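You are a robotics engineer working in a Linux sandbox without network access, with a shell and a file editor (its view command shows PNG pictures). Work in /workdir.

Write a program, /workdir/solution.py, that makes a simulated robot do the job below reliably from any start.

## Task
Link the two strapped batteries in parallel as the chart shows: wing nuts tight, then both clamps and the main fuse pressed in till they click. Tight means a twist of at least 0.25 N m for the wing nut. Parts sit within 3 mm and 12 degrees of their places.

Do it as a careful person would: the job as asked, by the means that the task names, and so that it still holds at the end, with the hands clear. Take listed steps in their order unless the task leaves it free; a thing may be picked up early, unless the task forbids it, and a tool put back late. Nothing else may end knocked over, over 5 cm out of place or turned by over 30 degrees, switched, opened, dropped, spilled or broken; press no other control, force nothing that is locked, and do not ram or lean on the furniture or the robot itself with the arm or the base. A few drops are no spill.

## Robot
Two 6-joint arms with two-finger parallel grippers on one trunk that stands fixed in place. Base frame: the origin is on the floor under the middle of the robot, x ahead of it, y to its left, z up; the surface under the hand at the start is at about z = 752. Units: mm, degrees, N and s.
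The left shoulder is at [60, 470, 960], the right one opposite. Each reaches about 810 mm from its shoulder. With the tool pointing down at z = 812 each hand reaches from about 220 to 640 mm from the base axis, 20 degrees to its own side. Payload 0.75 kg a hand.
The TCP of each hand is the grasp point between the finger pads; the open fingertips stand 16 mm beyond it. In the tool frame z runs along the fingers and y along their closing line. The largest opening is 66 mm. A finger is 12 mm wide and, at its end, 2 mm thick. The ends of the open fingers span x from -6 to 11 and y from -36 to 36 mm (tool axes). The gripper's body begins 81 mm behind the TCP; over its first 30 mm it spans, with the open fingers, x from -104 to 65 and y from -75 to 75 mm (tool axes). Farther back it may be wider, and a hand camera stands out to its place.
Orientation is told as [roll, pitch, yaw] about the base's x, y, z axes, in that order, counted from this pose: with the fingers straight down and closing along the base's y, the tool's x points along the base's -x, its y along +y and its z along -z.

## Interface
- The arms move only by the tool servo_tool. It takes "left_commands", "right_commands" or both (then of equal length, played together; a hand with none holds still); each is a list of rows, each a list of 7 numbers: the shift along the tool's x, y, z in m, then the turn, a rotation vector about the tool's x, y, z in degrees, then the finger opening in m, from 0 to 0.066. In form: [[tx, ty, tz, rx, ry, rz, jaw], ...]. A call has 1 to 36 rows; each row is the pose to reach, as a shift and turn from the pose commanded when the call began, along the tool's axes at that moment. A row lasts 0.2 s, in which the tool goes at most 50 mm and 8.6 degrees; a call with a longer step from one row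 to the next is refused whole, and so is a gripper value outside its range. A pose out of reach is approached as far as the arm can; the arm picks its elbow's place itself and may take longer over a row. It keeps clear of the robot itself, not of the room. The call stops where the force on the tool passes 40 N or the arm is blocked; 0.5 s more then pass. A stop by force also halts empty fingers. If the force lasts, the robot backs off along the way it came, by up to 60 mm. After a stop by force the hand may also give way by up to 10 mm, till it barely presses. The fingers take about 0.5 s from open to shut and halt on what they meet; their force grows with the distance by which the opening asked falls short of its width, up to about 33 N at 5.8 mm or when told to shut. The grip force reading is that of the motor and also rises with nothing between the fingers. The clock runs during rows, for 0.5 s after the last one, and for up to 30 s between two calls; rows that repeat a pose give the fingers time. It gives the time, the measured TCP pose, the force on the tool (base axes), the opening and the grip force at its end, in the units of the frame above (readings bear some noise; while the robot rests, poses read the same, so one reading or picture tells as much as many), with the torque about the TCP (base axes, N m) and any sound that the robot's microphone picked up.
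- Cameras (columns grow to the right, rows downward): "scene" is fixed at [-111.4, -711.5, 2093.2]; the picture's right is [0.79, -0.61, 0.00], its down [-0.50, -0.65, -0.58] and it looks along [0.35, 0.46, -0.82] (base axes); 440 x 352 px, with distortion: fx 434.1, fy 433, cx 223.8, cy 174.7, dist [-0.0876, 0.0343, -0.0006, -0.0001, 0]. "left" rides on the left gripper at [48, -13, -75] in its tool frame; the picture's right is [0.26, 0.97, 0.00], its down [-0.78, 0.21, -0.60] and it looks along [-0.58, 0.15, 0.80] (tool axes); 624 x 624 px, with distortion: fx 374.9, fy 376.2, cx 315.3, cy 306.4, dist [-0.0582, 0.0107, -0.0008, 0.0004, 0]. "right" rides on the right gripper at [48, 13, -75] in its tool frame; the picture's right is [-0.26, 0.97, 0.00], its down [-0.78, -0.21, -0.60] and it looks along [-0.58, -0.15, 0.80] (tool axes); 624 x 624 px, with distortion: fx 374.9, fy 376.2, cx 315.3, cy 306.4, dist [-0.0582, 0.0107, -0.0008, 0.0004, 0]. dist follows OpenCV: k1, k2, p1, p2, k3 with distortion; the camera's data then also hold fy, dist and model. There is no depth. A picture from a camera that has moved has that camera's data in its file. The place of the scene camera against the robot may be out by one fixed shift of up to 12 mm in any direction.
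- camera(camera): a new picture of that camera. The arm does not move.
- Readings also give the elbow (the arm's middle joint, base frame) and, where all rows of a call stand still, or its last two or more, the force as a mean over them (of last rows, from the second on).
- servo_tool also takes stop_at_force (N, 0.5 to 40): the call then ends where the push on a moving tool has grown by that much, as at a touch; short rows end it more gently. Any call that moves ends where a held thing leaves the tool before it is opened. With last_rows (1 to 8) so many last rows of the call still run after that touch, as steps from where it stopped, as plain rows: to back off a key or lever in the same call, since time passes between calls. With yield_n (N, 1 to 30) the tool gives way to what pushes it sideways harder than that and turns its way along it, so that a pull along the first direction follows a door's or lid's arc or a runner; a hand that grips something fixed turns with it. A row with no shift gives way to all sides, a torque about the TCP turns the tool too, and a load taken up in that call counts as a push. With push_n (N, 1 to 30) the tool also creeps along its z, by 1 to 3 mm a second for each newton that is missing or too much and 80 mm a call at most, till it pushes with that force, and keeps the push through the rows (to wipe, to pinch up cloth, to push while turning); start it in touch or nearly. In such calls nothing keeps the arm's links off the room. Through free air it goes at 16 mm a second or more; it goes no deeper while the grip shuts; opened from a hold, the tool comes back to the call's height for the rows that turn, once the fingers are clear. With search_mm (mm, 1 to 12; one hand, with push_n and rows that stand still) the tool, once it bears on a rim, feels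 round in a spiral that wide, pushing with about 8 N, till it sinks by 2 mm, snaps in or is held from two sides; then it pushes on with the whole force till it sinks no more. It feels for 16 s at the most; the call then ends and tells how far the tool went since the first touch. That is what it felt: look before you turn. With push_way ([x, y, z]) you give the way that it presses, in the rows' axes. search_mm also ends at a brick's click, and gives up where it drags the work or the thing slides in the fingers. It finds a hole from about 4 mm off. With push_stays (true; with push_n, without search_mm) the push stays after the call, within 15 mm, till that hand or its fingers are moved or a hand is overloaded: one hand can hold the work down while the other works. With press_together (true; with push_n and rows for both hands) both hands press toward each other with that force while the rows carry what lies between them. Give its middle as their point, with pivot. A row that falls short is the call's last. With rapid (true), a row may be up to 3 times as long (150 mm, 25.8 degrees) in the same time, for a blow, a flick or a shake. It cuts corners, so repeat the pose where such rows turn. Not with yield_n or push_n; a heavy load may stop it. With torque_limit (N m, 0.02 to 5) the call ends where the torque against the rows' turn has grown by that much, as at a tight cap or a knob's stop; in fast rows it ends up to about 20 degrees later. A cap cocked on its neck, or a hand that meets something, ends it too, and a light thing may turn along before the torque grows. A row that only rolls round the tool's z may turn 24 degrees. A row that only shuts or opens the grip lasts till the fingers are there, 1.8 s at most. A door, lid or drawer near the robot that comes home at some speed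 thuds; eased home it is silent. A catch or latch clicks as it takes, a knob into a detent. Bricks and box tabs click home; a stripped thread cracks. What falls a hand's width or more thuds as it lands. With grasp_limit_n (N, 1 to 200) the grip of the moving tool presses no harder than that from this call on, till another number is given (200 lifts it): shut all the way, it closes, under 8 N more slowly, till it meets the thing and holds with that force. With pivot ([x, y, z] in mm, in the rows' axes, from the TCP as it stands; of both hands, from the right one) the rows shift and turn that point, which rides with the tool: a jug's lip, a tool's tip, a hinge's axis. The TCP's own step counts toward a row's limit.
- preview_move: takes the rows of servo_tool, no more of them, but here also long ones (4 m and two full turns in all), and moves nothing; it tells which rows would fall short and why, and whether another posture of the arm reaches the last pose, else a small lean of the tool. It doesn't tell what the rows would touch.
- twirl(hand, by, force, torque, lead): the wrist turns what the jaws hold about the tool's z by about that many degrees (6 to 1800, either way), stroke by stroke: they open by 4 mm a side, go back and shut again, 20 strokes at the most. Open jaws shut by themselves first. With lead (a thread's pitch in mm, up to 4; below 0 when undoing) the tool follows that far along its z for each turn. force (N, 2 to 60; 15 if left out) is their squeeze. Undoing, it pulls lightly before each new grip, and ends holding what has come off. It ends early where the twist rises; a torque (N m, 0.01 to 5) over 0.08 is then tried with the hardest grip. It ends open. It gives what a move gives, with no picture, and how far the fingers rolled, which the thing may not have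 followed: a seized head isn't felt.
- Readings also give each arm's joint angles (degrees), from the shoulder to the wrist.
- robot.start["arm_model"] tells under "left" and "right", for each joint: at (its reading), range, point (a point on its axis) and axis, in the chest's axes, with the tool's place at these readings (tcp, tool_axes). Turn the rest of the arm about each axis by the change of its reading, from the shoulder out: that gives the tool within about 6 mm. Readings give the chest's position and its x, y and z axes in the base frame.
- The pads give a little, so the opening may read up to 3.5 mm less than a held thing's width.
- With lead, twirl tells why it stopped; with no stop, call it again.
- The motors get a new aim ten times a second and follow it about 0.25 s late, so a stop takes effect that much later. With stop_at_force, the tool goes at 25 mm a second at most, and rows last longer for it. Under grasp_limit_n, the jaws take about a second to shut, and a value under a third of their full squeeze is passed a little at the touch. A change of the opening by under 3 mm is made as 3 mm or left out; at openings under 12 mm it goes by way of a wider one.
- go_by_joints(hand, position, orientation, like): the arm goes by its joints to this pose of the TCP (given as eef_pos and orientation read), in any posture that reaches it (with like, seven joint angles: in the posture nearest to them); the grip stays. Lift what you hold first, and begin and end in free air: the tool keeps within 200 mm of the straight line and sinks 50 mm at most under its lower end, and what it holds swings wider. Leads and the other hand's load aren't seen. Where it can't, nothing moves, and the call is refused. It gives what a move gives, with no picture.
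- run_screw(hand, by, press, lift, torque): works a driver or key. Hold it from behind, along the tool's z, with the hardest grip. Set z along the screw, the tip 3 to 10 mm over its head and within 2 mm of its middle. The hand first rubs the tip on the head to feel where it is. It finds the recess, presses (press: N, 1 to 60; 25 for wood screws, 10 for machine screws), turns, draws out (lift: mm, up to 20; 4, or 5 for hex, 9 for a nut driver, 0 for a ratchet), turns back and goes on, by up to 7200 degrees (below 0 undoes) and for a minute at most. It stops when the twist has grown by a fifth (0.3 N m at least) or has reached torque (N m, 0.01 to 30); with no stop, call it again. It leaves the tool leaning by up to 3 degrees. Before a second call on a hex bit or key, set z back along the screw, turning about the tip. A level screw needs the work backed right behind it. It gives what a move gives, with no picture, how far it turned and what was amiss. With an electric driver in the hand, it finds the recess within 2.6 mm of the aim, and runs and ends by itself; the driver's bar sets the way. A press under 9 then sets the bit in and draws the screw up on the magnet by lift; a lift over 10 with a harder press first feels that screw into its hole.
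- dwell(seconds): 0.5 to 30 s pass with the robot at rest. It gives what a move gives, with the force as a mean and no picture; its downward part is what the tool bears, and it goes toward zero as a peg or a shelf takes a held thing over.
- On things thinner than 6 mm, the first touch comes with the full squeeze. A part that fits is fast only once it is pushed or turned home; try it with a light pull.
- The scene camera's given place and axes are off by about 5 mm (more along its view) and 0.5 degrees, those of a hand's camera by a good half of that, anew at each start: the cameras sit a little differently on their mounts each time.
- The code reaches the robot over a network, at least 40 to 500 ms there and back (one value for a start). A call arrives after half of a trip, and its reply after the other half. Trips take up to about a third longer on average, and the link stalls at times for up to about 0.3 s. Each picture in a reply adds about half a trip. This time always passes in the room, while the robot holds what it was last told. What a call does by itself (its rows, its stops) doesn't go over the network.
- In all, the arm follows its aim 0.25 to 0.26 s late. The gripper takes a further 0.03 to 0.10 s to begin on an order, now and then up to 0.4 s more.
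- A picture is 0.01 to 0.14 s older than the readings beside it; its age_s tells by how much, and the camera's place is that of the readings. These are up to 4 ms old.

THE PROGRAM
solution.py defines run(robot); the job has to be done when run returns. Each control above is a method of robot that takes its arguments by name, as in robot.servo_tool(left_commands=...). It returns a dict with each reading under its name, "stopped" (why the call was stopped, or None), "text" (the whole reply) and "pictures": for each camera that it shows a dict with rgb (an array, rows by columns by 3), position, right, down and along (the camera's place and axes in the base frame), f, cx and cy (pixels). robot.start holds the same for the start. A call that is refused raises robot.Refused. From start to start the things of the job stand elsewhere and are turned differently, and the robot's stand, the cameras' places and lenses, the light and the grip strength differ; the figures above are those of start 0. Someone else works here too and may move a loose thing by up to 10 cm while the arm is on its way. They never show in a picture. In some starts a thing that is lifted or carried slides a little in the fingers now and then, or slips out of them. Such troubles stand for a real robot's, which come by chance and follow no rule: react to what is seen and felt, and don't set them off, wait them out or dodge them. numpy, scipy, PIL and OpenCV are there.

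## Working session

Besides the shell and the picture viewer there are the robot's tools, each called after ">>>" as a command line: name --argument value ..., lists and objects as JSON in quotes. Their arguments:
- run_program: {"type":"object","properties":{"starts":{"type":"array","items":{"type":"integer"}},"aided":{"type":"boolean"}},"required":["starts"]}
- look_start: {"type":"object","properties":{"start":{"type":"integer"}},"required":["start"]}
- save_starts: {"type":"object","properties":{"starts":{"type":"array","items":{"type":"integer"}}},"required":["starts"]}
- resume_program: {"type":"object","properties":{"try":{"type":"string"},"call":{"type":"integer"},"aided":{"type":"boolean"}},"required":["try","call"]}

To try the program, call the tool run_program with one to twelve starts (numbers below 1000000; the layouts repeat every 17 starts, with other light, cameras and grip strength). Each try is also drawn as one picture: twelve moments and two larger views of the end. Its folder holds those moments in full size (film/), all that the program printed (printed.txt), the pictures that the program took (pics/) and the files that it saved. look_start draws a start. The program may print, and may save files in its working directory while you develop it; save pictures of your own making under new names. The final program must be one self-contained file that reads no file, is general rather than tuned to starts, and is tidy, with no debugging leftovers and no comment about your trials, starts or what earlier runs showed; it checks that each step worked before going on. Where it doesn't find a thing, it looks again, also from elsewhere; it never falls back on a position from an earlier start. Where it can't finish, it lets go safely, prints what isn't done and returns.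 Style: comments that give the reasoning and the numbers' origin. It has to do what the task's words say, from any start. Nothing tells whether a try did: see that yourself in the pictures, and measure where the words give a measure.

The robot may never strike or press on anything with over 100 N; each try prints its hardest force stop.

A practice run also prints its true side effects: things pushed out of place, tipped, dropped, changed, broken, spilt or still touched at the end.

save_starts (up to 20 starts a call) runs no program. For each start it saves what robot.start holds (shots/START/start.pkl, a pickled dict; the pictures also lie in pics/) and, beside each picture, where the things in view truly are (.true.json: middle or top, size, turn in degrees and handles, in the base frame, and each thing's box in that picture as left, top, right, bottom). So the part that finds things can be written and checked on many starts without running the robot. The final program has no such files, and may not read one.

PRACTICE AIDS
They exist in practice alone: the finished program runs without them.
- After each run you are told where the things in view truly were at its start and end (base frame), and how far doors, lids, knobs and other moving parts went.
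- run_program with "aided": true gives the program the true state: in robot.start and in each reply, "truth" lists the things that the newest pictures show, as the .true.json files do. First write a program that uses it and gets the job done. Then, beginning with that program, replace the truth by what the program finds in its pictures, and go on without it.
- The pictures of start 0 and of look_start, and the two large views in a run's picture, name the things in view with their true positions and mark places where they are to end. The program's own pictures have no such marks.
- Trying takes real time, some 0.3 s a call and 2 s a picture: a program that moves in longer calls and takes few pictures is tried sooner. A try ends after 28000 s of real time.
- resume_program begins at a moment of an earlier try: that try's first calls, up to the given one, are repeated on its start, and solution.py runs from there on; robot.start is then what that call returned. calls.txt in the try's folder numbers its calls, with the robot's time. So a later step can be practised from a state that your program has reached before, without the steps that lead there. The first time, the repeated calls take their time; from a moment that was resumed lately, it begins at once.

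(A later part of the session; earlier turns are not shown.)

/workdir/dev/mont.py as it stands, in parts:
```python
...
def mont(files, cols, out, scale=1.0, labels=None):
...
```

```bash
cd /workdir && cat src/p8_*.py
```

```text
# ------------------------------------------------------------------ the wing nuts
# A nut rests 11 mm over the washer on the stud's tip and seats 6.5 turns (8 mm) lower. From there its
# twist grows by 0.024 N m a degree, so the 0.25 N m that are asked take 11 degrees.
# Angles of the wings and of the hand count clockwise, the way that tightens, from the shoulder's direction.

NUT_REST, NUT_SEAT = 11.0, 2.8
NUT_HALFWAY = (NUT_REST + NUT_SEAT) / 2                         # the camera tells a nut's height within 3 mm
NUT_SLANT = 8.0                                                 # cocked farther, it may slide past the thread
LOOSE_NUT = NUT._replace(name="loose wing nut")                 # the only kind that may be taken off a stud
NUT_GRIP, NUT_PAD = Z * 19.5, np.array([3.5, 0.0, 10.0])        # the pads cover the wings' ends
NUT_JAW = NUT.width + NUT.play
FORK_JAW, FORK_ENTRY, FORK_ROLL = 26.0, 150.0, 103.0            # half a turn and 26 degrees of play
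STROKE_JAW, STROKE_CORNER = 36.0, np.array([-2.0, 0.0, FINGER_TIP_Z])
STROKE_VIEW = (1, -24, 18, 40)                                  # as stroke_pose takes it
WRENCH_TILT = 55.0
TWIST = 0.45        # N m as read: the 0.25 that are asked, 0.12 for the wrist's friction, and a margin


def rolled(tool, angle):
    return tool @ upright(0 * Z, angle)


def wing_angle(arm, nut, least):
    return (bearing(arm, nut[:3, 3]) - heading(nut[:3, 0]) - least) % 180 + least


class Nuts(Links):
    def nut_hold(self, arm, found, place):
        """The hold on a nut's wing tips that suits both where it lies and the stud."""
        over = at(self.bank, place + Z * 17) + NUT_GRIP

        def hold(yaw, tilt):
            tool = aimed(NUT_GRIP, yaw, tilt, 0, NUT_PAD)
            poses = [found @ tool] + [aimed(over, bearing(arm, over) + swing, tilt, 0, NUT_PAD) for swing in (15, -15)]
            return Hold(tool, sum(self.strain(arm, one) for one in poses) + (tilt / 100) ** 2)
        return easiest(hold(yaw, tilt) for yaw in (90, -90) for tilt in range(0, 58, 3))

    def any_hold(self, arm, found):
        """The easiest hold on an upright nut, by its wing tips or across its hub."""
        tools = [aimed(NUT_GRIP, yaw, tilt, 0, NUT_PAD) for yaw in (90, -90) for tilt in range(-30, 51, 10)]
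        tools += [aimed(Z * 7, yaw, tilt, 0, PAD) for yaw in (0, 180) for tilt in range(-10, 31, 10)]
        return easiest(Hold(tool, self.strain(arm, found @ tool) + (1 + tool[2, 2]) / 3) for tool in tools)

    def fallen_hold(self, arm, found, overhead=None):
        """The hold on a fallen nut's wing tips. One that leans far over from the wings' side is best: the
        hand can then swing to the other side, by up to 50 or 32 degrees, and so stand the nut up."""
        slope = np.degrees(np.arcsin(found[2, 0]))

        def hold(side, tilt):
            tool = low_hold(self.ground(at(found, Z * 17)), heading(found[:3, 0]) + 90 * side, tilt,
                            -0.4 * slope * side, NUT_JAW)
            up = found[:3, 2] @ tool[:3, :3]
            needed = np.degrees(np.arctan2(-up[0], -up[2]))
            return Hold(inv(found) @ tool, self.low_strain(arm, tool, NUT_JAW, overhead) + 50 * (abs(slope) > 28)
                        + max(needed - 50, -32 - needed, 0) / 25 + (tilt / 150) ** 2)
        return easiest(hold(side, tilt) for side in (1, -1) for tilt in range(-36, 51, 6))

    def lying_nut(self, arm, point):
        """Looks closely at a place. Gives the best fit of a nut there, however it lies, and the picture."""
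        self.travel(arm, self.viewing(arm, point, 60), 66)
        view = self.look(arm)
        fits = [fit._replace(pose=rested(fit.pose, part.rest)) for part in LYING_NUTS for fit in view.scan(
            part, self.ground(point)[2], lambda points: norm((points - point)[:, :2], axis=1) < 26)]
        fits = [fit for fit in fits if not self.fitted(NUT, fit.pose)]
        best = max(fits, key=lambda fit: fit.share * fit.count ** 0.25, default=Match(pose(point), None, 0.0, 0.0))
        note("lying", point, round(best.share, 2), int(best.count), round(angle_between(best.pose[:3, 2], Z)), at(best.pose, NUT_MIDDLE))
        return best, view

    def turn_nut(self, arm, found, hold, place):
        """Takes a nut and sets it down in the open, as nearly upright as the hand can turn it.
        Gives its pose then, or None if it wasn't taken."""
        self.travel(arm, self.within_reach(arm, backed_off(found @ hold, 60)), NUT_JAW)
        held = self.take(arm, NUT, found, hold)
        if held is None:
            return None
        # Let go at a slant, a nut falls onto its base; it would topple from 44 degrees on.
        rests = [(pose(Z * HUB_RADIUS * np.sin(np.radians(slant)), turn(X * slant)), (slant / 24) ** 2)
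                 for slant in (0, 12, 24, 32)] + [(ON_SIDE, 5), (ON_TIPS, 6)]
        options = [(self.strain(arm, upright(spot, yaw) @ rest @ inv(held)) + cost, upright(spot, yaw), rest)
                   for spot in self.free_spots(arm) for yaw in range(0, 360, 30) for rest, cost in rests]
        _, spot, rest = min(sorted(options, key=lambda one: one[0])[:40], key=lambda one: one[0] + (
            self.nut_hold(arm, one[1], place) if one[2][2, 2] > 0.5 else self.fallen_hold(arm, one[1] @ one[2])).strain)
        note("lay out", _, spot[:3, 3], heading(spot[:3, 0]), turn_of(rest[:3, :3]), len(options))
        self.set_down(arm, NUT, held, spot @ rest)
        return spot @ rest

    def lay_out_nut(self, arm, place):
        """Finds a nut that has fallen over or lies awkwardly, and sets it down anew till it can go to a stud.
        Gives its pose then. One that leans on something fits poorly, and is just taken into the open."""
        specks = [speck for table in (True, False) for speck in self.overhead(arm, table).specks()]
        looks, failed = [], False
        for _, point in sorted(specks, key=lambda speck: -speck[0])[:5]:
            if not any(fit.share > 0.55 for fit, _ in looks):
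                looks.append(self.lying_nut(arm, point))
        for _ in range(7 if looks else 0):
            fit, view = max(looks, key=lambda look: look[0].share)
            found, stands = fit.pose, fit.pose[2, 2] > 0.9
            if fit.share < 0.36:
                break
            if stands and fit.share > 0.55 and self.nut_hold(arm, found, place).strain < EASY:
                return found
            overhead = self.overhead(arm, not self.up_top(found[:3, 3]), [view])
            hold = self.any_hold(arm, found) if stands else self.fallen_hold(arm, found, overhead)
            if failed or fit.share < 0.55 or hold.strain > AWKWARD / 2:
                laid = self.move_clear(arm, NUT, found, NUT_MIDDLE, 15, overhead)
            else:
                laid = self.turn_nut(arm, found, hold.tool, place)
            if laid is None and failed:
                break
            failed, looks = laid is None, [self.lying_nut(arm, at(found if laid is None else laid, NUT_MIDDLE))]
        raise Trouble("no wing nut was found that can be picked up")

    def fetch_nut(self, arm, place):
        found = None
        for _ in range(3):
            held = self.try_fetch(arm, NUT, lambda found: self.nut_hold(arm, found, place), (EASY,), found)
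            if held is not None:
                return held
            found = self.lay_out_nut(arm, place)
        raise Trouble("no wing nut was picked up")

    def start_nut(self, arm, place, held):
        """Feels a held nut onto a stud and gives it the first turn under a light press. Gives its pose."""
        # The hand starts 15 degrees short of facing outward, to end as far beyond it.
        yaw = bearing(arm, at(self.bank, place)) + 15 + 90 * np.sign(held[1, 0])
        goal = upright(at(self.bank, place), yaw)
        self.carry(arm, held, shifted(goal, Z * 30))
        held, _ = self.lower_onto(arm, NUT, held, goal, lambda view: upright(at(self.near(view, place), place), yaw),
                                  STUD_HEIGHT, NUT_REST + 1.2, NUT_SLANT)
        note("engage from a", wing_angle(arm, arm.tool @ held, 0))
        pressed, centre = shifted(arm.tool, -Z * 2), at(arm.tool, held[:3, 3])
        arm.go(*[turned_about(pressed, centre, -Z * angle) for angle in range(0, 31, 5)], free=False)
        arm.ease()
        self.let_go(arm, NUT.play, 20)
        nut, height = self.nut_on(arm, place)
        if nut is None or height < NUT_HALFWAY:
            raise Trouble("the wing nut did not take the thread")
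        return nut

    def see_nut(self, view, nut, doubt=1.0):
        """The pose of a nut on a stud, turned any way and near where it last was."""
        guesses = [upright(nut[:3, 3], yaw) for yaw in range(0, 180, 15)]
        fit = view.find(NUT.shape, guesses, spread(doubt, doubt, doubt, 1, 1, 5), 1)
        note("." if fit.share > 0.6 and doubt == 1 else "nut", round(fit.share, 2), int(fit.count), fit.pose[:3, 3] - nut[:3, 3], "h", at(inv(self.bank), fit.pose[:3, 3])[2], "a", wing_angle(getattr(self, view.hand), fit.pose, 0), "true", truth_a(getattr(self, view.hand), fit.pose))
        if fit.share < 0.4:
            raise Trouble("a wing nut is no longer on its stud")
        return levelled(fit.pose)

    # -------------------------------------------------------------- near studs

    def enter_fork(self, arm, nut):
        """Lowers the open fingers on both sides of a nut, till their tips are 5 mm over the lug's sleeve and 8 mm
        under the top of the seated wings. Gives the roll at which they stand between the wings."""
        def fork(height):
            tip = np.r_[nut[:2, 3], washer + height]
            options = (aimed(tip, bearing(arm, tip), tilt, 0, Z * FINGER_TIP_Z) for tilt in range(0, 31, 2))
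            return next(tool for tool in options if stretch(arm.hand, tool) < EASY_STRETCH - 5)
        washer, place = self.bank[2, 3], stud(arm, -1)
        self.move(arm, fork(48), jaw=NUT_JAW, speed=20)
        view = self.look(arm)
        nut, washer = self.see_nut(view, nut, 2.0), at(self.near(view, place), place)[2]
        self.move(arm, fork(48), fork(17.5), speed=8)
        arm.settle(fork(17.5), Z * FINGER_TIP_Z)
        arm.relax()
        note("fork", change_to(fork(17.5), arm.tool))
        return wing_angle(arm, nut, FORK_ENTRY - FORK_ROLL) - FORK_ENTRY

    def fork_down(self, arm, nut):
        """Runs a nut down and tightens it with the wrist's roll: the half-open fingers stand between the
        wings like a fork, and open to roll back."""
        for _ in range(3):
            start = self.enter_fork(arm, nut)
            base, angle, tight = arm.last, 0, False
            for _ in range(16):
                if arm.roll(base, angle, start, NUT_JAW):
                    break
                arm.grip(FORK_JAW)
                if arm.roll(base, start, FORK_ROLL, FORK_JAW, torque_limit=0.35):
                    note("stopped", _, arm.joints, arm.torque, arm.opening)
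                    tight = self.tighten(arm)
                    break
                arm.grip(NUT_JAW)
                angle, start = FORK_ROLL, -FORK_ROLL
            arm.grip(NUT_JAW)
            self.rise(arm, 30)
            # A fork that has crept 5 mm off loses a wing under load. It is then set anew, where the nut is now.
            nut = None if tight else self.nut_on(arm, stud(arm, -1))[0]
            if nut is None:
                break
        return tight

    def tighten(self, arm):
        """Rolls the fork on in small steps, from where it is free of the wings, till it bears the twist.
        A jolt can end a fast roll too, but the readings at rest don't show jolts."""
        base = arm.last
        arm.roll(base, 0, -30, FORK_JAW)
        twists = []
        for angle in range(-24, 61, 6):
            if arm.roll(base, angle - 6, angle, FORK_JAW):
                return False
            twists.append(arm.torque[2])
            if twists[-1] - max(twists[0], 0) > TWIST:
                break
        note("tighten", angle, np.array(twists), arm.joints, arm.force, arm.opening)
        arm.roll(base, angle, angle - 25, FORK_JAW)
        return twists[-1] - max(twists[0], 0) > TWIST

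    # -------------------------------------------------------------- far studs
    # They are only reached with the hand tilted far out, where it can't roll round the stud. There the
    # left finger pokes a wing outward and the right one sweeps the next across, a quarter turn each.

    def stroke_pose(self, arm, nut, finger, out, left, up):
        """The tool with the outer corner of one finger (1 left, -1 right) at a place beside the nut.
        Sideways it swings about the shoulder, so that only the first joint moves."""
        centre = nut[:3, 3]
        yaw, distance = bearing(arm, centre), norm((centre - shoulder(arm.hand))[:2])
        # The least tilt from 45 degrees on with which the end of a poke is well in reach.
        end = np.r_[centre[:2], self.bank[2, 3] + 20] + way(yaw) * 14
        tilt = next((tilt for tilt in range(45, 55)
                     if stretch(arm.hand, aimed(end, yaw, tilt, 0, STROKE_CORNER)) < 586), 55)
        tool = aimed(centre + way(yaw) * out + Z * up, yaw, tilt, 0, STROKE_CORNER)
        swing = np.degrees((left - finger * STROKE_JAW / 2) / (distance + out))
        return turned_about(tool, shoulder(arm.hand), Z * swing)

    def stroke(self, arm, nut, last, close):
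        """Plays the stroke that suits the wings' angle. Gives its name."""
        # In a quick sideways move the soft first joint trails by this much.
        lag = 17 * (norm((nut[:3, 3] - shoulder(arm.hand))[:2]) / 660) ** 2
        angle = wing_angle(arm, nut, 48)
        if angle < 143:
            name, entry = "poke", (1, -20, 11.5, 17)
            path = (1, -13, 11.5, 13), (1, -3, 11.5, 13), (1, 14, 9 - 0.55 * lag, 13)
        else:
            name, entry = "sweep", (-1, 12 if angle < 190 else -9, -24, 15)
            path = ((-1, entry[1], -11, 15), (-1, -13, lag - 1, 15), (-1, -13, lag + 8, 15), (-1, -12, lag + 8, 15),
                    (-1, -4, 12 + 0.6 * lag, 15), (-1, -19, 12, 17), (1, -21, 11.5, 17), (1, -20, 11.5, 17))
        if last in (name, None) or angle > 190:
            entry = self.stroke_pose(arm, nut, *entry)
            above = self.within_reach(arm, shifted(entry, Z * 22))
            self.rise(arm, above[2, 3] - arm.tool[2, 3])
            self.move(arm, above, entry, jaw=STROKE_JAW, speed=12)
        # The arm is stiff outward: a poke that meets a seated nut has to stop at the touch.
        options = {"free": False, "stop_at_force": 22} if name == "poke" and close else {"free": name == "sweep"}
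        arm.go(*[self.stroke_pose(arm, nut, *point) for point in path], speed=9, **options)
        return name

    def wrench_pose(self, arm, nut, angle, limits):
        """The tool across the wings, turned by an angle: by a swing as far as the reach allows, then by
        a roll, which turns the line of the fingers by 0.8 of itself."""
        swing = np.clip(angle, *limits)
        yaw = bearing(arm, nut[:3, 3]) - swing
        tool = rolled(aimed(0 * Z, yaw, WRENCH_TILT), (angle - swing) / 0.8)
        return shifted(tool, at(nut, NUT_GRIP) + 5 * way(yaw) - at(tool, NUT_PAD))

    def wrench(self, arm, nut):
        """Shuts the fingers on the wings and swings the hand on. With the wings at 88 to 165 degrees to the
        hand, friction on their ends or the squeeze on their faces gives 0.5 N m or more. Beyond a swing of
        27 degrees a finger would stand on the lug's barrel. Gives the twist that the nut bore."""
        def fits(swing):
            tool = self.wrench_pose(arm, nut, swing, (-90, 90))
            return stretch(arm.hand, tool) < 590 and self.gap(tool) > 4
        limits = [sense * next((swing for swing in range(15, 27, 2) if not fits(sense * (swing + 2))), 27)
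                  for sense in (-1, 1)]
        least, most = limits[0] - 16, limits[1] + 32
        angle = wing_angle(arm, nut, least + 82)
        start = np.clip(np.clip(angle - 120, limits[0], limits[1] - 20), angle - 160, angle - 92)
        start = np.clip(start, least, most)
        end = min(start + np.clip(angle - start - 75, 10, 30), most)
        note("wrench", limits, "a", angle, "from", start, "to", end)
        entry = self.wrench_pose(arm, nut, start, limits)
        above = self.within_reach(arm, shifted(entry, Z * 25))
        self.rise(arm, above[2, 3] - arm.tool[2, 3])
        self.move(arm, above, jaw=NUT_JAW + 4, speed=20)
        self.move(arm, entry, speed=8)
        arm.settle(entry, NUT_PAD, 1.5, 2)
        arm.grip(0)
        note("shut", arm.opening, change_to(entry, arm.tool), arm.force, arm.torque)
        arm.go(*[self.wrench_pose(arm, nut, step, limits) for step in np.linspace(start, end, 8)], spin=4, free=False)
        note("swung", arm.opening, change_to(arm.aim, arm.tool), arm.force, arm.torque)
        twist = arm.torque[2] + np.cross(arm.tool[:3, 3] - nut[:3, 3], arm.force)[2] / 1000
        arm.grip(NUT_JAW - 2)
        self.rise(arm, 25)
        self.move(arm, self.stroke_pose(arm, nut, *STROKE_VIEW), speed=20)
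        return twist

    def stroke_down(self, arm, nut):
        """Runs a nut down stroke by stroke, and wrenches it where a stroke falls short. It is tight when
        it has borne the twist, or has been wrenched on by 12 degrees from where it bore half of that."""
        def turned():
            nonlocal nut
            before, nut = nut, self.see_nut(self.look(arm), nut)
            return (heading(before[:3, 0]) - heading(nut[:3, 0]) + 35) % 180 - 35
        self.move(arm, self.stroke_pose(arm, nut, *STROKE_VIEW), speed=15)
        nut = self.see_nut(self.look(arm), nut, 2.0)
        last, total, gains = None, 0, []
        for _ in range(60):
            last = self.stroke(arm, nut, last, self.retry or total > 1700)
            gain = turned()
            note(last if gain < 9 else '.', last, gain, total, wing_angle(arm, nut, 0))
            if gain > 8:
                total, gains = total + gain, []
                continue
            twist, gain = self.wrench(arm, nut), turned()
            note("gain", gain, twist)
            last, total, gains = None, total + gain, gains + [gain] if twist > TWIST / 2 else []
            if twist > TWIST and gain > -5 or sum(gains[1:]) > 12:
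                return True
        return False

    def nut_on(self, arm, place):
        """The pose of the nut on a stud, at any height of its thread, or None."""
        self.travel(arm, self.viewing(arm, at(self.bank, place + Z * 12), 50), 66)
        view = self.look(arm)
        guesses = [upright(at(self.bank, place + Z * height), yaw) for height in (4, 10) for yaw in range(0, 180, 15)]
        fit = view.find(NUT.shape, guesses, spread(1.5, 1.5, 2.5, 1, 1, 5), 1)
        height = at(inv(self.near(view, place)), fit.pose[:3, 3])[2]
        note("nut on", fit.share, fit.count, height, wing_angle(arm, fit.pose, 0), truth_a(arm, fit.pose))
        return (levelled(fit.pose), height) if fit.share > 0.5 else (None, None)

    def thread_nut(self, arm, end):
        """Gets a nut onto a stud's thread, unless an earlier attempt has. Gives its pose."""
        place = stud(arm, end)
        nut, height = self.nut_on(arm, place) if self.retry else (None, None)
        if nut is None:
            self.threaded.discard((arm, end))
            nut = self.start_nut(arm, place, self.fetch_nut(arm, place))
        elif height < NUT_HALFWAY and (arm, end) not in self.threaded:
            # Down without having been turned, it has slid past the thread, and is lifted to be started anew.
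            held = self.pick(arm, LOOSE_NUT, nut, lambda found: self.nut_hold(arm, found, place))
            if held is None:
                self.threaded.add((arm, end))                   # it may be fast after all
                raise Trouble("a wing nut that seemed loose could not be lifted")
            nut = self.start_nut(arm, place, held)
        self.threaded.add((arm, end))
        return nut

    def fit_nut(self, arm, end):
        place, nut = stud(arm, end), self.thread_nut(arm, end)
        tight = self.stroke_down(arm, nut) if end > 0 else self.fork_down(arm, nut)
        self.rise(arm, 15)
        nut, height = self.nut_on(arm, place)
        if not tight or nut is None or height > NUT_HALFWAY:
            raise Trouble("the wing nut did not run down tight")
        self.occupy(place, WING_TIP, NUT_SEAT + WING_TOP)
        self.park(arm)
```

```bash
cd /workdir && cat dev/pics.py dev/mont.py dev/use.sh dev/harness.py | head -150; ls runs/070_start241/pics | grep png | wc -l; ls runs/070_start241/pics | sed -n '200,260p' | tr '\n' ' '
```

```text
# pics.py RUN idx... [-c u,v,h] [-s] [-n]: pictures of an unaided run
import sys,glob,cv2,numpy as np,os; sys.path.insert(0,'/workdir/dev')
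from mont import mont
a=sys.argv[1:];o={}
while len(a)>2 and a[-2] in('-c','-s','-n'): o[a[-2]]=a[-1];a=a[:-2]
run=glob.glob(f'/workdir/runs/{a[0]}*')[0];num=lambda f:int(os.path.basename(f).split('_')[0])
S=set()
for x in a[1:]: S|=set(range(int(x.split('-')[0]),int(x.split('-')[-1])+1))
F=sorted((f for f in glob.glob(run+'/pics/*.png') if num(f) in S and 'scene' not in f),key=num);ims=[]
for f in F:
    im=cv2.rotate((255*(cv2.imread(f)/255.)**.75).astype(np.uint8),cv2.ROTATE_180)
    if '-c' in o: u,v,h=map(int,o['-c'].split(','));im=im[max(0,v-h):v+h,max(0,u-h):u+h]
    ims.append(im)
mont(ims,int(o.get('-n',min(4,len(ims)))),'/workdir/view/a.png',float(o.get('-s',.5)),[os.path.basename(f)[:-4] for f in F])
import cv2, numpy as np, sys
def mont(files, cols, out, scale=1.0, labels=None):
    ims=[cv2.imread(f) if isinstance(f,str) else f for f in files]
    ims=[cv2.resize(i,None,fx=scale,fy=scale,interpolation=cv2.INTER_AREA if scale<1 else cv2.INTER_CUBIC) for i in ims]
    h=max(i.shape[0] for i in ims); w=max(i.shape[1] for i in ims)
    rows=(len(ims)+cols-1)//cols
    M=np.zeros((rows*h,cols*w,3),np.uint8)
    for k,i in enumerate(ims):
        r,c=divmod(k,cols); M[r*h:r*h+i.shape[0],c*w:c*w+i.shape[1]]=i
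        if labels: cv2.putText(M,str(labels[k]),(c*w+4,r*h+16),cv2.FONT_HERSHEY_SIMPLEX,0.5,(0,255,255),1)
    cv2.imwrite(out,M)
#!/bin/bash
# use.sh EXP [RUN CALL]
R=None; [ -n "$2" ] && R="'$(basename $(ls -d /workdir/runs/$2*))'"
cat > /workdir/solution.py <<F
import sys; sys.path.insert(0,'/workdir/dev')
from harness import *
$(cat /workdir/dev/$1.py)
def run(robot): launch(robot,main,$R,${3:-0})
F
import builtins,time,traceback,copyreg,io
from lib import *
import lib
class Proxy:
    def __init__(s,robot,n):
        s.strict=False;s._r=robot;s.n=n;s.start=robot.start;s.Refused=robot.Refused;s.log=[];s.job=None;s.truth=robot.start.get('truth');s.rec('start',None,robot.start)
    def rec(s,name,args,rep):
        r={k:v for k,v in rep.items() if k!='pictures'}
        r['pictures']={c:{k:v for k,v in p.items() if k!='rgb'} for c,p in rep.get('pictures',{}).items()}
        for c,p in rep.get('pictures',{}).items(): cv2.imwrite(f'im_{s.n:03d}_{c}.png',p['rgb'][...,::-1])
        s.log.append((s.n,name,args,r));s.truth=rep.get('truth') or s.truth
        with open('log2.pkl','ab') as f: pickle.dump(s.log[-1],f)
    def save(s):
        if s.job is None: return
        class Pk(pickle.Pickler):
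            def persistent_id(p,o):
                if o is s: return 'robot'
                if isinstance(o,Picture) or (isinstance(o,np.ndarray) and o.size>50000): return 'none'
        with open('states.pkl','ab') as f:
            b=io.BytesIO();Pk(b).dump(s.job);pickle.dump((s.n,b.getvalue()),f)
    def __getattr__(s,name):
        def f(**a):
            s.save()
            try: rep=getattr(s._r,name)(**a)
            except s.Refused as e: print('REFUSED',name,e);raise
            s.n+=1;s.rec(name,a,rep)
            extra=[l for l in rep['text'].split('\n') if not l.startswith(('left_','right_','time','chest','left joints','right joints','taken','stops so far'))]
            if extra: print('  <',name,' | '.join(extra))
            if s.strict and name=='servo_tool' and (rep.get('stopped') and not ('stop_at_force' in a or 'torque_limit' in a or 'search_mm' in a) or 'out of reach' in rep['text']): raise RuntimeError('strict')
            return rep
        return f
    def things(s,name): return [t for t in s.truth if t['name']==name]
def records(path):
    with open(path,'rb') as f:
        while True:
            try: yield pickle.load(f)
            except EOFError: return
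def loadstate(run,call,robot=None):
    class Up(pickle.Unpickler):
        def persistent_load(p,i): return robot if i=='robot' else None
    return Up(io.BytesIO([b for n,b in records(run+'/states.pkl') if n==call][-1])).load()
def launch(robot,main,run=None,call=0):
    out=open('out.txt','w');P=builtins.print;t0=time.time()
    r=Proxy(robot,call)
    def pr(*a,**k): P(f'[{r.n} t{r.job.rig.reply["time"] if r.job else 0:.0f}]',*a,file=out,flush=True)
    builtins.print=pr
    try:
        r.job=loadstate('/workdir/runs/'+run,call,r) if run else Job(r)
        r.job.__class__=Job
        main(r.job,r)
    except Exception: P(traceback.format_exc(),file=out,flush=True);P('EXCEPTION')
    finally: r.save();pr('real',round(time.time()-t0));builtins.print=P
def views(run,calls=None):
    """rebuild Views of a run from its saved states"""
    run=sorted(glob.glob(f'/workdir/runs/{run}*'))[0];St=dict(records(run+'/states.pkl'))
    class Up(pickle.Unpickler):
        def persistent_load(p,i): return None
    for n,name,a,r in records(run+'/log2.pkl'):
        if name=='camera' and a['camera']!='scene' and (calls is None or n in calls):
            job=Up(io.BytesIO(St[n-1])).load();h=a['camera'];arm=getattr(job.rig,h)
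            v=View({**r['pictures'][h],'rgb':cv2.imread(f'{run}/im_{n:03d}_{h}.png')[...,::-1]},job.rig.calibration,h,arm.joints,arm.opening)
            v.n=n;v.job=job;v.truth=r.get('truth');v.opening=arm.opening;yield v
209
312_right.png 318_right.json 318_right.png 321_right.json 321_right.png 324_right.json 324_right.png 330_right.json 330_right.png 333_right.json 333_right.png 336_right.json 336_right.png 341_right.json 341_right.png 345_right.json 345_right.png 348_right.json 348_right.png 353_right.json 353_right.png 356_right.json 356_right.png 359_right.json 359_right.png 363_right.json 363_right.png 366_right.json 366_right.png 369_right.json 369_right.png 372_right.json 372_right.png 375_right.json 375_right.png 379_right.json 379_right.png 384_right.json 384_right.png 387_right.json 387_right.png 390_right.json 390_right.png 395_right.json 395_right.png 399_right.json 399_right.png 404_right.json 404_right.png 407_right.json 407_right.png 412_right.json 412_right.png 425_right.json 425_right.png 430_right.json 430_right.png 441_right.json 441_right.png 446_right.json 446_right.png 
```

```bash
cd /workdir && python dev/pics.py 070_start241 369-460 -s 0.45 -n 5; sed -n 366,470p runs/070_start241/calls.txt | awk '{printf "%s:%s:%s ", $1,$2,substr($4,1,3)}'; echo; sed -n 1335,1360p solution.py
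```

```text
366:529.4:dwe 367:529.7:cam 368:531.7:ser 369:533.3:ser 370:534.9:ser 371:535.7:ser 372:536.6:ser 373:538.4:ser 374:542.0:ser 375:543.1:ser 376:544.3:ser 377:545.3:ser 378:546.5:dwe 379:546.6:cam 380:547.9:ser 381:549.1:ser 382:551.9:ser 383:553.0:dwe 384:553.1:cam 385:555.0:ser 386:556.2:ser 387:557.7:ser 388:559.2:ser 389:563.0:ser 390:564.0:ser 391:565.2:ser 392:566.4:ser 393:567.5:dwe 394:567.7:cam 395:569.1:ser 396:570.4:ser 397:573.0:ser 398:574.2:dwe 399:574.3:cam 400:576.2:ser 401:577.2:ser 402:578.7:ser 403:579.8:ser 404:581.4:ser 405:585.0:ser 406:586.0:ser 407:587.3:ser 408:588.9:ser 409:590.0:dwe 410:590.1:cam 411:591.4:ser 412:592.6:ser 413:595.4:ser 414:596.5:dwe 415:596.6:cam 416:598.5:ser 417:599.5:ser 418:601.0:ser 419:602.0:ser 420:602.9:ser 421:604.4:ser 422:608.0:ser 423:609.0:ser 424:610.2:ser 425:611.3:ser 426:612.5:ser 427:613.6:ser 428:614.8:ser 429:616.0:ser 430:617.1:ser 431:618.4:ser 432:620.8:ser 433:622.5:ser 434:623.3:ser 435:626.4:ser 436:629.4:ser 437:630.5:dwe 438:630.6:cam 439:632.8:ser 440:633.9:dwe 441:634.0:cam 442:635.3:ser 443:636.5:ser 444:639.1:ser 445:640.2:dwe 446:640.4:cam 447:642.4:ser 448:643.2:ser 449:644.3:ser 450:645.9:ser 451:647.0:ser 452:648.0:ser 453:651.6:ser 454:652.6:ser 455:653.7:ser 456:654.7:ser 457:655.9:ser 458:657.2:ser 459:658.4:ser 460:659.9:ser 461:660.9:ser 462:662.8:ser 463:664.8:ser 464:666.5:ser 465:668.3:ser 466:669.5:ser 467:671.1:ser 468:674.0:ser 469:675.7:go_ 470:678.7:ser 
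        read = self.rig.calibration.read_tool(arm.hand, tool, None)
        return distance_to(ARM_BASE + shoulder(arm.hand), at(read, BODY))

    def occupy(self, place, radius, height):
        """Adds a part that now sits at a place on the batteries to the things to keep off."""
        self.obstacles = np.r_[self.obstacles, [place + [(-radius, -radius, 0), (radius, radius, height)]]]

    def rise(self, arm, height, drawing=0.0):
        """Lifts the hand off the work, drawing it back along the fingers by a share of that, and makes sure
        that it got there before it goes on sideways."""
        lift = Z * max(height, 0) - arm.tool[:3, 2] * [1, 1, 0] * np.clip(height, 0, 30) * drawing
        # A stretched arm leans the hand, and draws in only once the fingertips are over what stands behind them.
        freed, target = (self.leaned(arm, tool, at(tool, FINGERTIP))
                         for tool in (shifted(arm.tool, lift * 14 / max(height, 14)), shifted(arm.tool, lift)))
        target = self.within_reach(arm, target)
        for _ in range(4):
            arm.go(*([freed] if arm.tool[2, 3] < freed[2, 3] - 6 else []), target, speed=12)
            if arm.tool[2, 3] > target[2, 3] - 6:
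                return
            arm.doubt = 1.0
            if norm(arm.force[:2]) > 12 and arm not in self.sources:
                # Friction holds a finger that is pressed against something: give way to the push.
                arm.go(shifted(arm.tool, 6 * unit(arm.force * [1, 1, 0])), jaw=arm.opening - 4, speed=12)
        if arm.tool[2, 3] < target[2, 3] - 0.6 * height - 6:
            raise Trouble(f"the {arm.hand} hand is caught")
```

View /workdir/view/a.png

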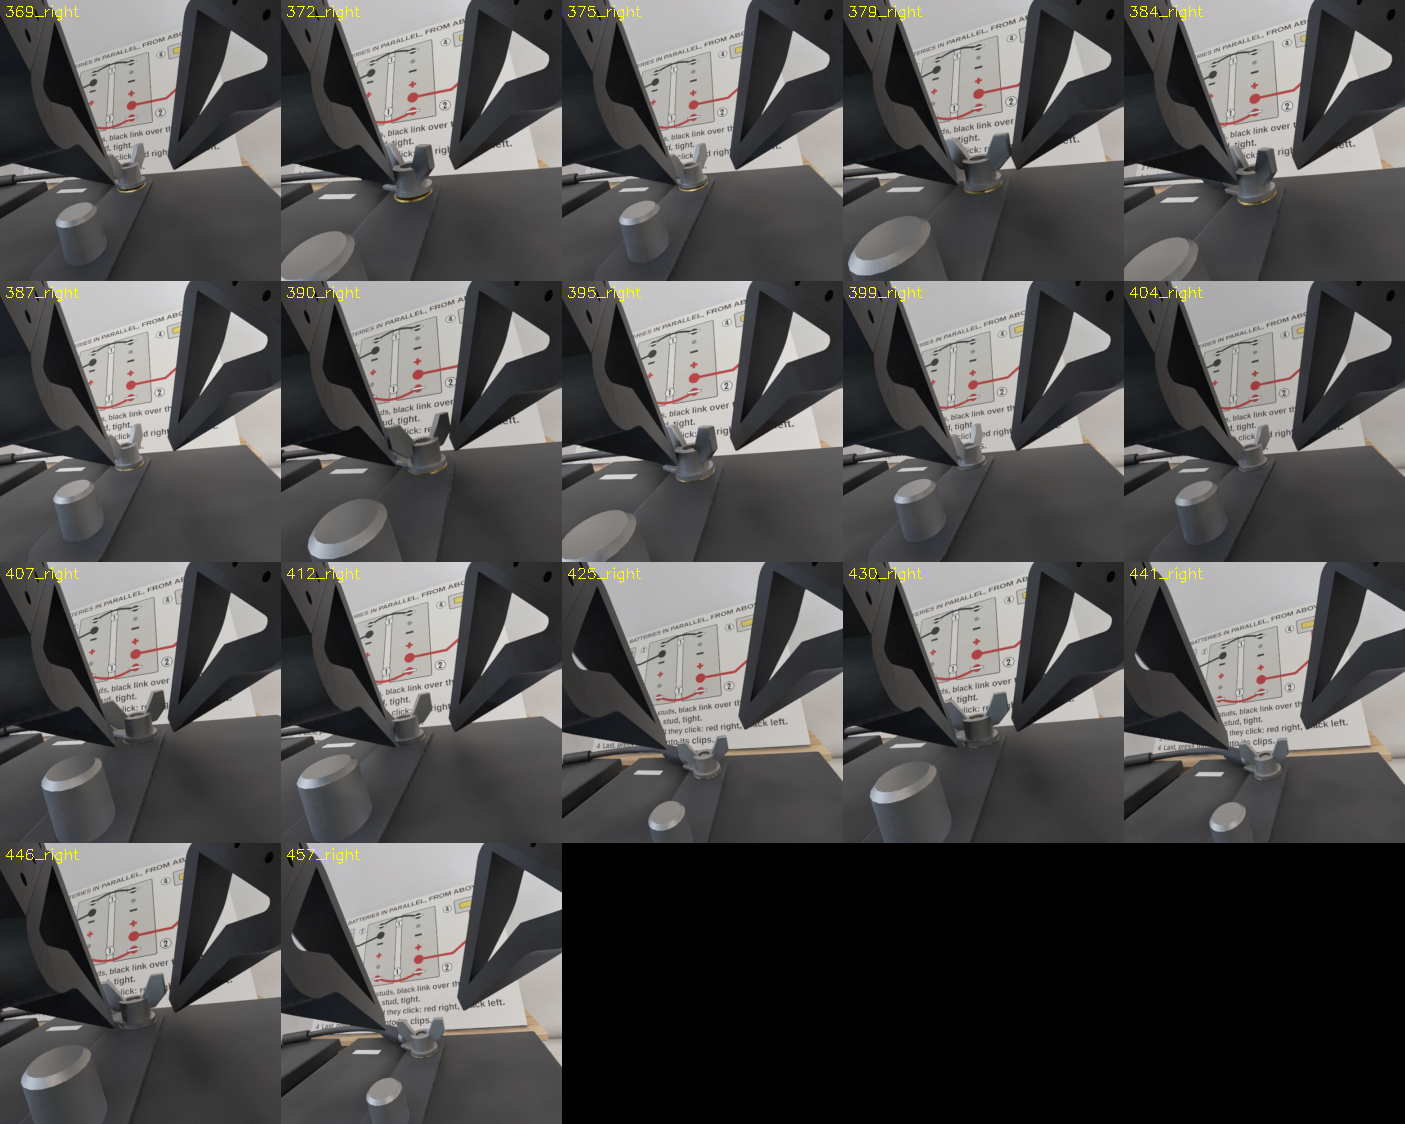

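```bash
cd /workdir && grep -n "def recover" -A42 src/p9_*.py | head -90; grep -n "def go(" -A48 src/p5_*.py; grep -n "def grip" -A14 src/p5_*.py; grep -n "^NUT = " -A2 src/*.py
cat > solution.py <<'F'
import numpy as np
def show(tag, r):
    print(tag, {k[6:]: (np.round(v, 2).tolist()) for k, v in r.items() if k.startswith('right_') and 'elbow' not in k}, r.get('stopped'))
def run(robot):
    show('start', robot.start)
    robot.camera(camera='right'); robot.camera(camera='scene')
    r = robot.servo_tool(right_commands=[[0, 0, 0, 0, 0, 0, 0.042]] * 3); show('open42', r)
    robot.camera(camera='right')
    r = robot.dwell(seconds=0.5); show('dwell', r)
F
```

```text
209:    def go(self, *targets, jaw=None, speed=36.0, spin=7.5, **options):
210-        return self.rig.play({self: self.rows(targets, jaw, speed, spin)}, **options)
211-
212-    def settle(self, target, point=FINGERTIP, tolerance=0.7, tries=3):
213-        """Corrects what is left of the miss of a point of the tool after a free move to the target."""
214-        place = at(target, point)
215-        for _ in range(tries):
216-            miss = norm(place - at(self.tool, point))
217-            if miss < tolerance:
218-                break
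219-            self.go(target if miss > 3.5 else by_wrist(self.hand, self.tool, self.joints, point, place))
220-        self.aim = shifted(self.tool, place - at(self.tool, point))
221-
222-    def grip(self, jaw, **options):
223-        return self.rig.play({self: [self.last._replace(jaw=jaw)]}, free=False, **options)
224-
225-    def roll(self, base, start, end, jaw, step=23.5, **options):
226-        """Turns the last joint alone, between two angles that count from a row."""
227-        spins = [upright(0 * Z, angle) for angle in np.linspace(start, end, int(abs(end - start) / step) + 2)[1:]]
228-        rows = [Row(base.aim @ spin, base.command @ spin, jaw) for spin in spins]
229-        return self.rig.play({self: rows}, free=False, **options)
230-
231-    def relax(self):
232-        """Takes the lead against friction off the command. A rolling wrist shakes the other joints through
233-        their dead bands, and the hand would creep after that lead by up to 8 mm."""
234-        joints = self.solve(self.read)
235-        self.rig.play({self: [Row(self.tool, forward(self.hand, joints + sag(joints)), self.jaw)]}, free=False)
236-
237-    def press(self, force, along=-Z, **options):
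238-        """Presses for two seconds and keeps the pressure."""
239-        self.rig.play({self: [self.last] * 10}, free=False, push_n=force,
240-                      push_way=[float(v) for v in along @ self.commanded[:3, :3]], **options)
241-        self.lose_track()
242-
243-    def ease(self, axes=(1, 1, 1)):
244-        """Takes the pressure off along these axes. After a press the command lies centimetres from the hand,
245-        which would spring there as the fingers open; how far follows from the force and the joints' stiffness."""
246-        for _ in range(6):
247-            force, joints = self.force * axes, self.solve(self.read)
248-            if norm(force) < 3:
249-                break
250-            tips = np.array([forward(self.hand, joints + step)[:3, 3] for step in np.r_[np.eye(6), np.zeros((1, 6))]])
251-            levers = tips[:6] - tips[6]                                     # mm a degree
252-            shift = (np.degrees(levers) @ force / 1000 / STIFFNESS) @ levers
253-            # A hand that can't turn is stiffer than this, so each step goes only part of the way.
254-            eased = shifted(self.commanded, 0.6 * shift / max(1, norm(shift) / 25))
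255-            self.rig.play({self: [Row(self.aim, eased, self.jaw)]}, free=False)
256-            note(".", "ease", force, shift, self.force, self.tool[:3, 3])
257-        self.lose_track()
222:    def grip(self, jaw, **options):
223-        return self.rig.play({self: [self.last._replace(jaw=jaw)]}, free=False, **options)
224-
225-    def roll(self, base, start, end, jaw, step=23.5, **options):
226-        """Turns the last joint alone, between two angles that count from a row."""
227-        spins = [upright(0 * Z, angle) for angle in np.linspace(start, end, int(abs(end - start) / step) + 2)[1:]]
228-        rows = [Row(base.aim @ spin, base.command @ spin, jaw) for spin in spins]
229-        return self.rig.play({self: rows}, free=False, **options)
230-
231-    def relax(self):
232-        """Takes the lead against friction off the command. A rolling wrist shakes the other joints through
233-        their dead bands, and the hand would creep after that lead by up to 8 mm."""
234-        joints = self.solve(self.read)
235-        self.rig.play({self: [Row(self.tool, forward(self.hand, joints + sag(joints)), self.jaw)]}, free=False)
236-
src/p3_models.py:138:NUT = Part("wing nut", nut_shape(), DARK, [(0, 0, 10)], circle(23, 5, range(0, 360, 10)), pose(), 180, 37, 11)
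src/p3_models.py-139-FUSE = Part("fuse", fuse_shape(), YELLOW, [(0, 0, 0), (12, 0, 0), (-12, 0, 0)],
src/p3_models.py-140-            [(26, 0, 4), (-26, 0, 4)], pose(Z * FUSE_RADIUS), 180, 21.5, 14)
```

>>> resume_program --try "070_start241" --call 422 --aided true

```text
start 241: the program ran to its end; ended at 611 s after 5 calls; force stops 0; side effects: twin red nut1 is still touched; twin black lug1 is still touched; picture: runs/071_start241/film.png
truly, at the start (base frame, mm): red ring lug middle [303.0, -359.0, 746.0], turned -119.0 degrees; red ring lug middle [299.0, -522.0, 746.0], turned 116.0 degrees; black ring lug middle [354.0, 440.0, 746.0], turned -64.0 degrees; black ring lug middle [349.0, 277.0, 746.0], turned 60.0 degrees; wing nut middle [435.0, -404.0, 751.0], turned -18.0 degrees; wing nut middle [482.0, -343.0, 751.0], turned 18.0 degrees; red push-on clamp middle [674.0, -619.0, 752.0], turned -176.0 degrees; wing nut middle [402.0, 182.0, 751.0], turned -1.0 degrees; wing nut middle [317.0, 214.0, 751.0], turned 18.0 degrees; black push-on clamp middle [648.0, 418.0, 752.0], turned 3.0 degrees; main fuse middle [608.0, 357.0, 759.0], turned 4.0 degrees; red link middle [275.0, -440.0, 745.0]
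truly, at the end (base frame, mm): red ring lug middle [326.0, 2.0, 929.0], turned -118.0 degrees; red ring lug middle [325.0, -161.0, 929.0], turned 117.0 degrees; black ring lug middle [615.0, 1.0, 929.0], turned -62.0 degrees; black ring lug middle [614.0, -162.0, 929.0], turned 61.0 degrees; wing nut middle [435.0, -404.0, 751.0], turned -18.0 degrees; wing nut middle [605.0, -180.0, 937.0], turned -110.0 degrees; red push-on clamp middle [674.0, -619.0, 752.0], turned -176.0 degrees; wing nut middle [402.0, 182.0, 751.0], turned -1.0 degrees; wing nut middle [317.0, 214.0, 751.0], turned 18.0 degrees; black push-on clamp middle [648.0, 418.0, 752.0], turned 3.0 degrees; main fuse middle [608.0, 357.0, 759.0], turned 4.0 degrees; black link middle [640.0, -81.0, 927.0]; battery chart middle [839.0, -80.0, 1003.0], turned -90.0 degrees; red link middle [300.0, -80.0, 924.0]; red feed middle [543.0, -506.0, 745.0]; black feed middle [543.0, 318.0, 745.0]
start {'eef_pos': [605.5, -204.6, 941.2], 'orientation': [6.3, -51.1, -10.1], 'contact_force': [-9.4, -7.8, 2.1], 'ft_torque': [-0.49, 0.26, 1.05], 'gripper_width': 35.6, 'grasp_force': 29.1, 'joint angles': [34.8, 29.9, 0.0, 84.5, -56.6, 34.1, 81.5]} None
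open42 {'eef_pos': [605.3, -206.8, 940.5], 'orientation': [8.0, -50.6, -12.8], 'contact_force': [-12.8, -6.7, 5.0], 'mean force': [-12.51, -6.93, 4.51], 'ft_torque': [-0.27, 0.06, 0.24], 'gripper_width': 40.5, 'grasp_force': 0.0, 'joint angles': [34.7, 29.9, 0.0, 84.5, -56.0, 34.5, 82.7]} None
dwell {'eef_pos': [605.3, -206.8, 940.5], 'orientation': [8.3, -50.6, -13.1], 'contact_force': [-12.9, -7.2, 4.0], 'mean force': [-12.9, -6.77, 4.34], 'ft_torque': [-0.19, 0.11, 0.34], 'gripper_width': 40.5, 'grasp_force': 0.1, 'joint angles': [34.7, 29.9, 0.0, 84.5, -56.0, 34.5, 82.9]} None
```

```bash
cd /workdir && ls runs/071_start241/pics | grep png; python - <<'F'
import sys,glob,cv2,numpy as np; sys.path.insert(0,'dev')
from mont import mont
F=sorted(glob.glob('runs/071_start241/pics/*right.png'))
ims=[cv2.rotate((255*(cv2.imread(f)/255.)**.6).astype(np.uint8),cv2.ROTATE_180)[250:520,130:450] for f in F]
mont(ims,3,'view/a.png',1.6,[f[-14:] for f in F])
F
grep -n "def do" -A50 src/p9_*.py | head -110
```

```text
472_right.png
473_scene.png
475_right.png
```

View /workdir/view/a.png

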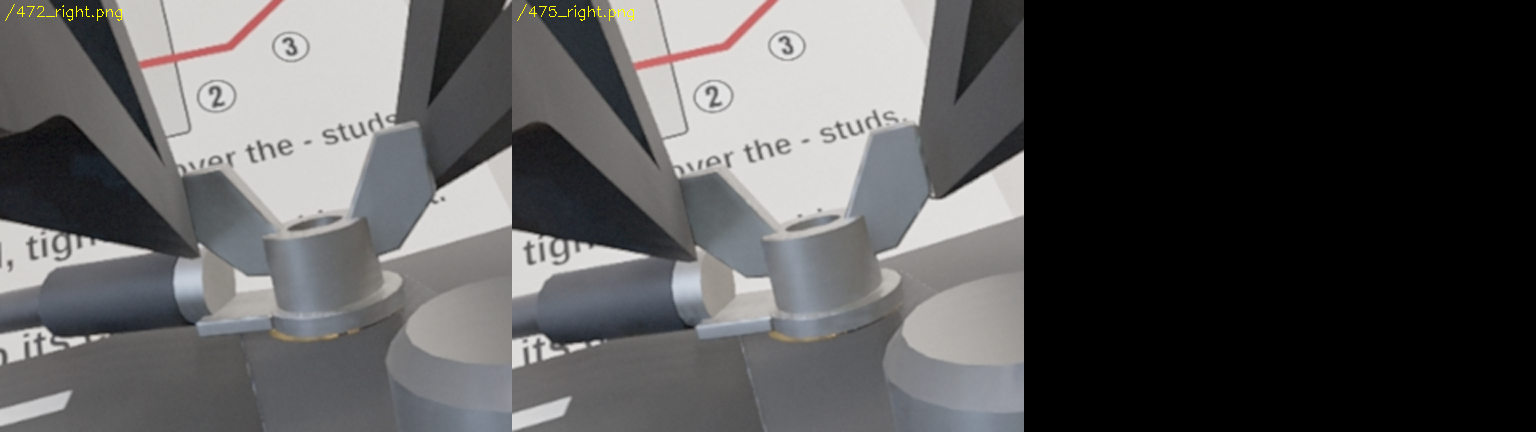

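```bash
cd /workdir; cat > solution.py <<'F'
import numpy as np
def show(tag, r):
    print(tag, {k[6:]: (np.round(v, 2).tolist()) for k, v in r.items() if k.startswith('right_') and 'elbow' not in k}, r.get('stopped'))
def run(robot):
    show('start', robot.start)
    robot.camera(camera='right')
F
grep -n "Trouble with" -B22 -A32 src/p9_*.py
```

```text
169-        return [("finding the batteries", self.calibrate),
170-                ("the red link", self.fit_link, right, left, RED, -1),
171-                ("the black link", self.fit_link, left, right, DARK, 1),
172-                ("the nut on the right - stud", self.fit_nut, right, 1),
173-                ("the nut on the right + stud", self.fit_nut, right, -1),
174-                ("the nut on the left - stud", self.fit_nut, left, 1),
175-                ("the nut on the left + stud", self.fit_nut, left, -1),
176-                ("the red clamp", self.fit_clamp, right, RED, -1),
177-                ("laying out the fuse", self.pass_fuse),
178-                ("the black clamp", self.fit_clamp, left, DARK, 1),
179-                ("the fuse", self.fit_fuse),
180-                ("standing back", self.stand_back)]
181-
182-    def attempt(self, name, step, *arguments):
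183-        """Does a step, beginning again from what it finds if something goes wrong. Tells whether it is done."""
184-        for attempt in range(5):
185-            self.retry = attempt > 0
186-            try:
187-                note("==", name)
188-                step(*arguments)
189-                return True
190-            except (Trouble, ValueError, np.linalg.LinAlgError) as trouble:     # the latter two from a hopeless fit
191:                print(f"Trouble with {name}: {trouble}.")
192-                self.clear()
193-        return False
194-
195-
196-def run(robot):
197-    job = Job(robot)
198-    undone = [step[0] for step in dropwhile(lambda step: job.attempt(*step), job.steps())]
199-    print("Not done: " + "; ".join(undone) + "." if undone else "All done.")
```

>>> resume_program --try "070_start241" --call 424

```text
start 241: the program ran to its end; ended at 610 s after 1 calls; force stops 0; side effects: twin red nut1 is still touched; twin black lug1 is still touched; picture: runs/072_start241/film.png
truly, at the start (base frame, mm): red ring lug middle [303.0, -359.0, 746.0], turned -119.0 degrees; red ring lug middle [299.0, -522.0, 746.0], turned 116.0 degrees; black ring lug middle [354.0, 440.0, 746.0], turned -64.0 degrees; black ring lug middle [349.0, 277.0, 746.0], turned 60.0 degrees; wing nut middle [435.0, -404.0, 751.0], turned -18.0 degrees; wing nut middle [482.0, -343.0, 751.0], turned 18.0 degrees; red push-on clamp middle [674.0, -619.0, 752.0], turned -176.0 degrees; wing nut middle [402.0, 182.0, 751.0], turned -1.0 degrees; wing nut middle [317.0, 214.0, 751.0], turned 18.0 degrees; black push-on clamp middle [648.0, 418.0, 752.0], turned 3.0 degrees; main fuse middle [608.0, 357.0, 759.0], turned 4.0 degrees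; red link middle [275.0, -440.0, 745.0]
truly, at the end (base frame, mm): red ring lug middle [326.0, 2.0, 929.0], turned -118.0 degrees; red ring lug middle [325.0, -161.0, 929.0], turned 117.0 degrees; black ring lug middle [614.0, -162.0, 929.0], turned 61.0 degrees; wing nut middle [435.0, -404.0, 751.0], turned -18.0 degrees; wing nut middle [605.0, -180.0, 937.0], turned -109.0 degrees; red push-on clamp middle [674.0, -619.0, 752.0], turned -176.0 degrees; wing nut middle [402.0, 182.0, 751.0], turned -1.0 degrees; wing nut middle [317.0, 214.0, 751.0], turned 18.0 degrees; black push-on clamp middle [648.0, 418.0, 752.0], turned 3.0 degrees; main fuse middle [608.0, 357.0, 759.0], turned 4.0 degrees; black link middle [640.0, -81.0, 927.0]; battery chart middle [839.0, -80.0, 1003.0], turned -90.0 degrees; red link middle [300.0, -80.0, 924.0]; red feed middle [543.0, -506.0, 745.0]; black feed middle [543.0, 318.0, 745.0]; fuse rest middle [608.0, 355.0, 746.0], turned 4.0 degrees
start {'eef_pos': [603.9, -208.9, 942.0], 'orientation': [5.5, -48.9, -10.5], 'contact_force': [13.0, 5.0, -16.0], 'ft_torque': [-0.36, -0.34, -0.26], 'gripper_width': 47.1, 'grasp_force': 3.2, 'joint angles': [34.4, 29.8, 0.0, 83.4, -51.4, 36.0, 76.9]} None
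```

>>> resume_program --try "070_start241" --call 431

```text
start 241: the program ran to its end; ended at 619 s after 1 calls; force stops 0; side effects: twin red nut1 is still touched; twin black lug1 is still touched; picture: runs/073_start241/film.png
truly, at the start (base frame, mm): red ring lug middle [303.0, -359.0, 746.0], turned -119.0 degrees; red ring lug middle [299.0, -522.0, 746.0], turned 116.0 degrees; black ring lug middle [354.0, 440.0, 746.0], turned -64.0 degrees; black ring lug middle [349.0, 277.0, 746.0], turned 60.0 degrees; wing nut middle [435.0, -404.0, 751.0], turned -18.0 degrees; wing nut middle [482.0, -343.0, 751.0], turned 18.0 degrees; red push-on clamp middle [674.0, -619.0, 752.0], turned -176.0 degrees; wing nut middle [402.0, 182.0, 751.0], turned -1.0 degrees; wing nut middle [317.0, 214.0, 751.0], turned 18.0 degrees; black push-on clamp middle [648.0, 418.0, 752.0], turned 3.0 degrees; main fuse middle [608.0, 357.0, 759.0], turned 4.0 degrees; red link middle [275.0, -440.0, 745.0]
truly, at the end (base frame, mm): red ring lug middle [326.0, 2.0, 929.0], turned -118.0 degrees; red ring lug middle [325.0, -161.0, 929.0], turned 117.0 degrees; black ring lug middle [614.0, -162.0, 929.0], turned 61.0 degrees; wing nut middle [435.0, -404.0, 751.0], turned -18.0 degrees; wing nut middle [605.0, -180.0, 937.0], turned -109.0 degrees; red push-on clamp middle [674.0, -619.0, 752.0], turned -176.0 degrees; wing nut middle [402.0, 182.0, 751.0], turned -1.0 degrees; wing nut middle [317.0, 214.0, 751.0], turned 18.0 degrees; black push-on clamp middle [648.0, 418.0, 752.0], turned 3.0 degrees; main fuse middle [608.0, 357.0, 759.0], turned 4.0 degrees; black link middle [640.0, -81.0, 927.0]; battery chart middle [839.0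, -80.0, 1003.0], turned -90.0 degrees; red link middle [300.0, -80.0, 924.0]; red feed middle [543.0, -506.0, 745.0]; black feed middle [543.0, 318.0, 745.0]; fuse rest middle [608.0, 355.0, 746.0], turned 4.0 degrees
start {'eef_pos': [603.3, -210.7, 942.7], 'orientation': [2.0, -47.5, -8.2], 'contact_force': [3.5, 1.4, -2.5], 'ft_torque': [-0.11, -0.07, -0.13], 'gripper_width': 54.3, 'grasp_force': 1.1, 'joint angles': [34.6, 30.4, 0.0, 81.4, -48.6, 39.2, 72.7]} stopped in row 4 (right hand): the arm was blocked (hand on something outside); the commanded pose is now the measured one
```

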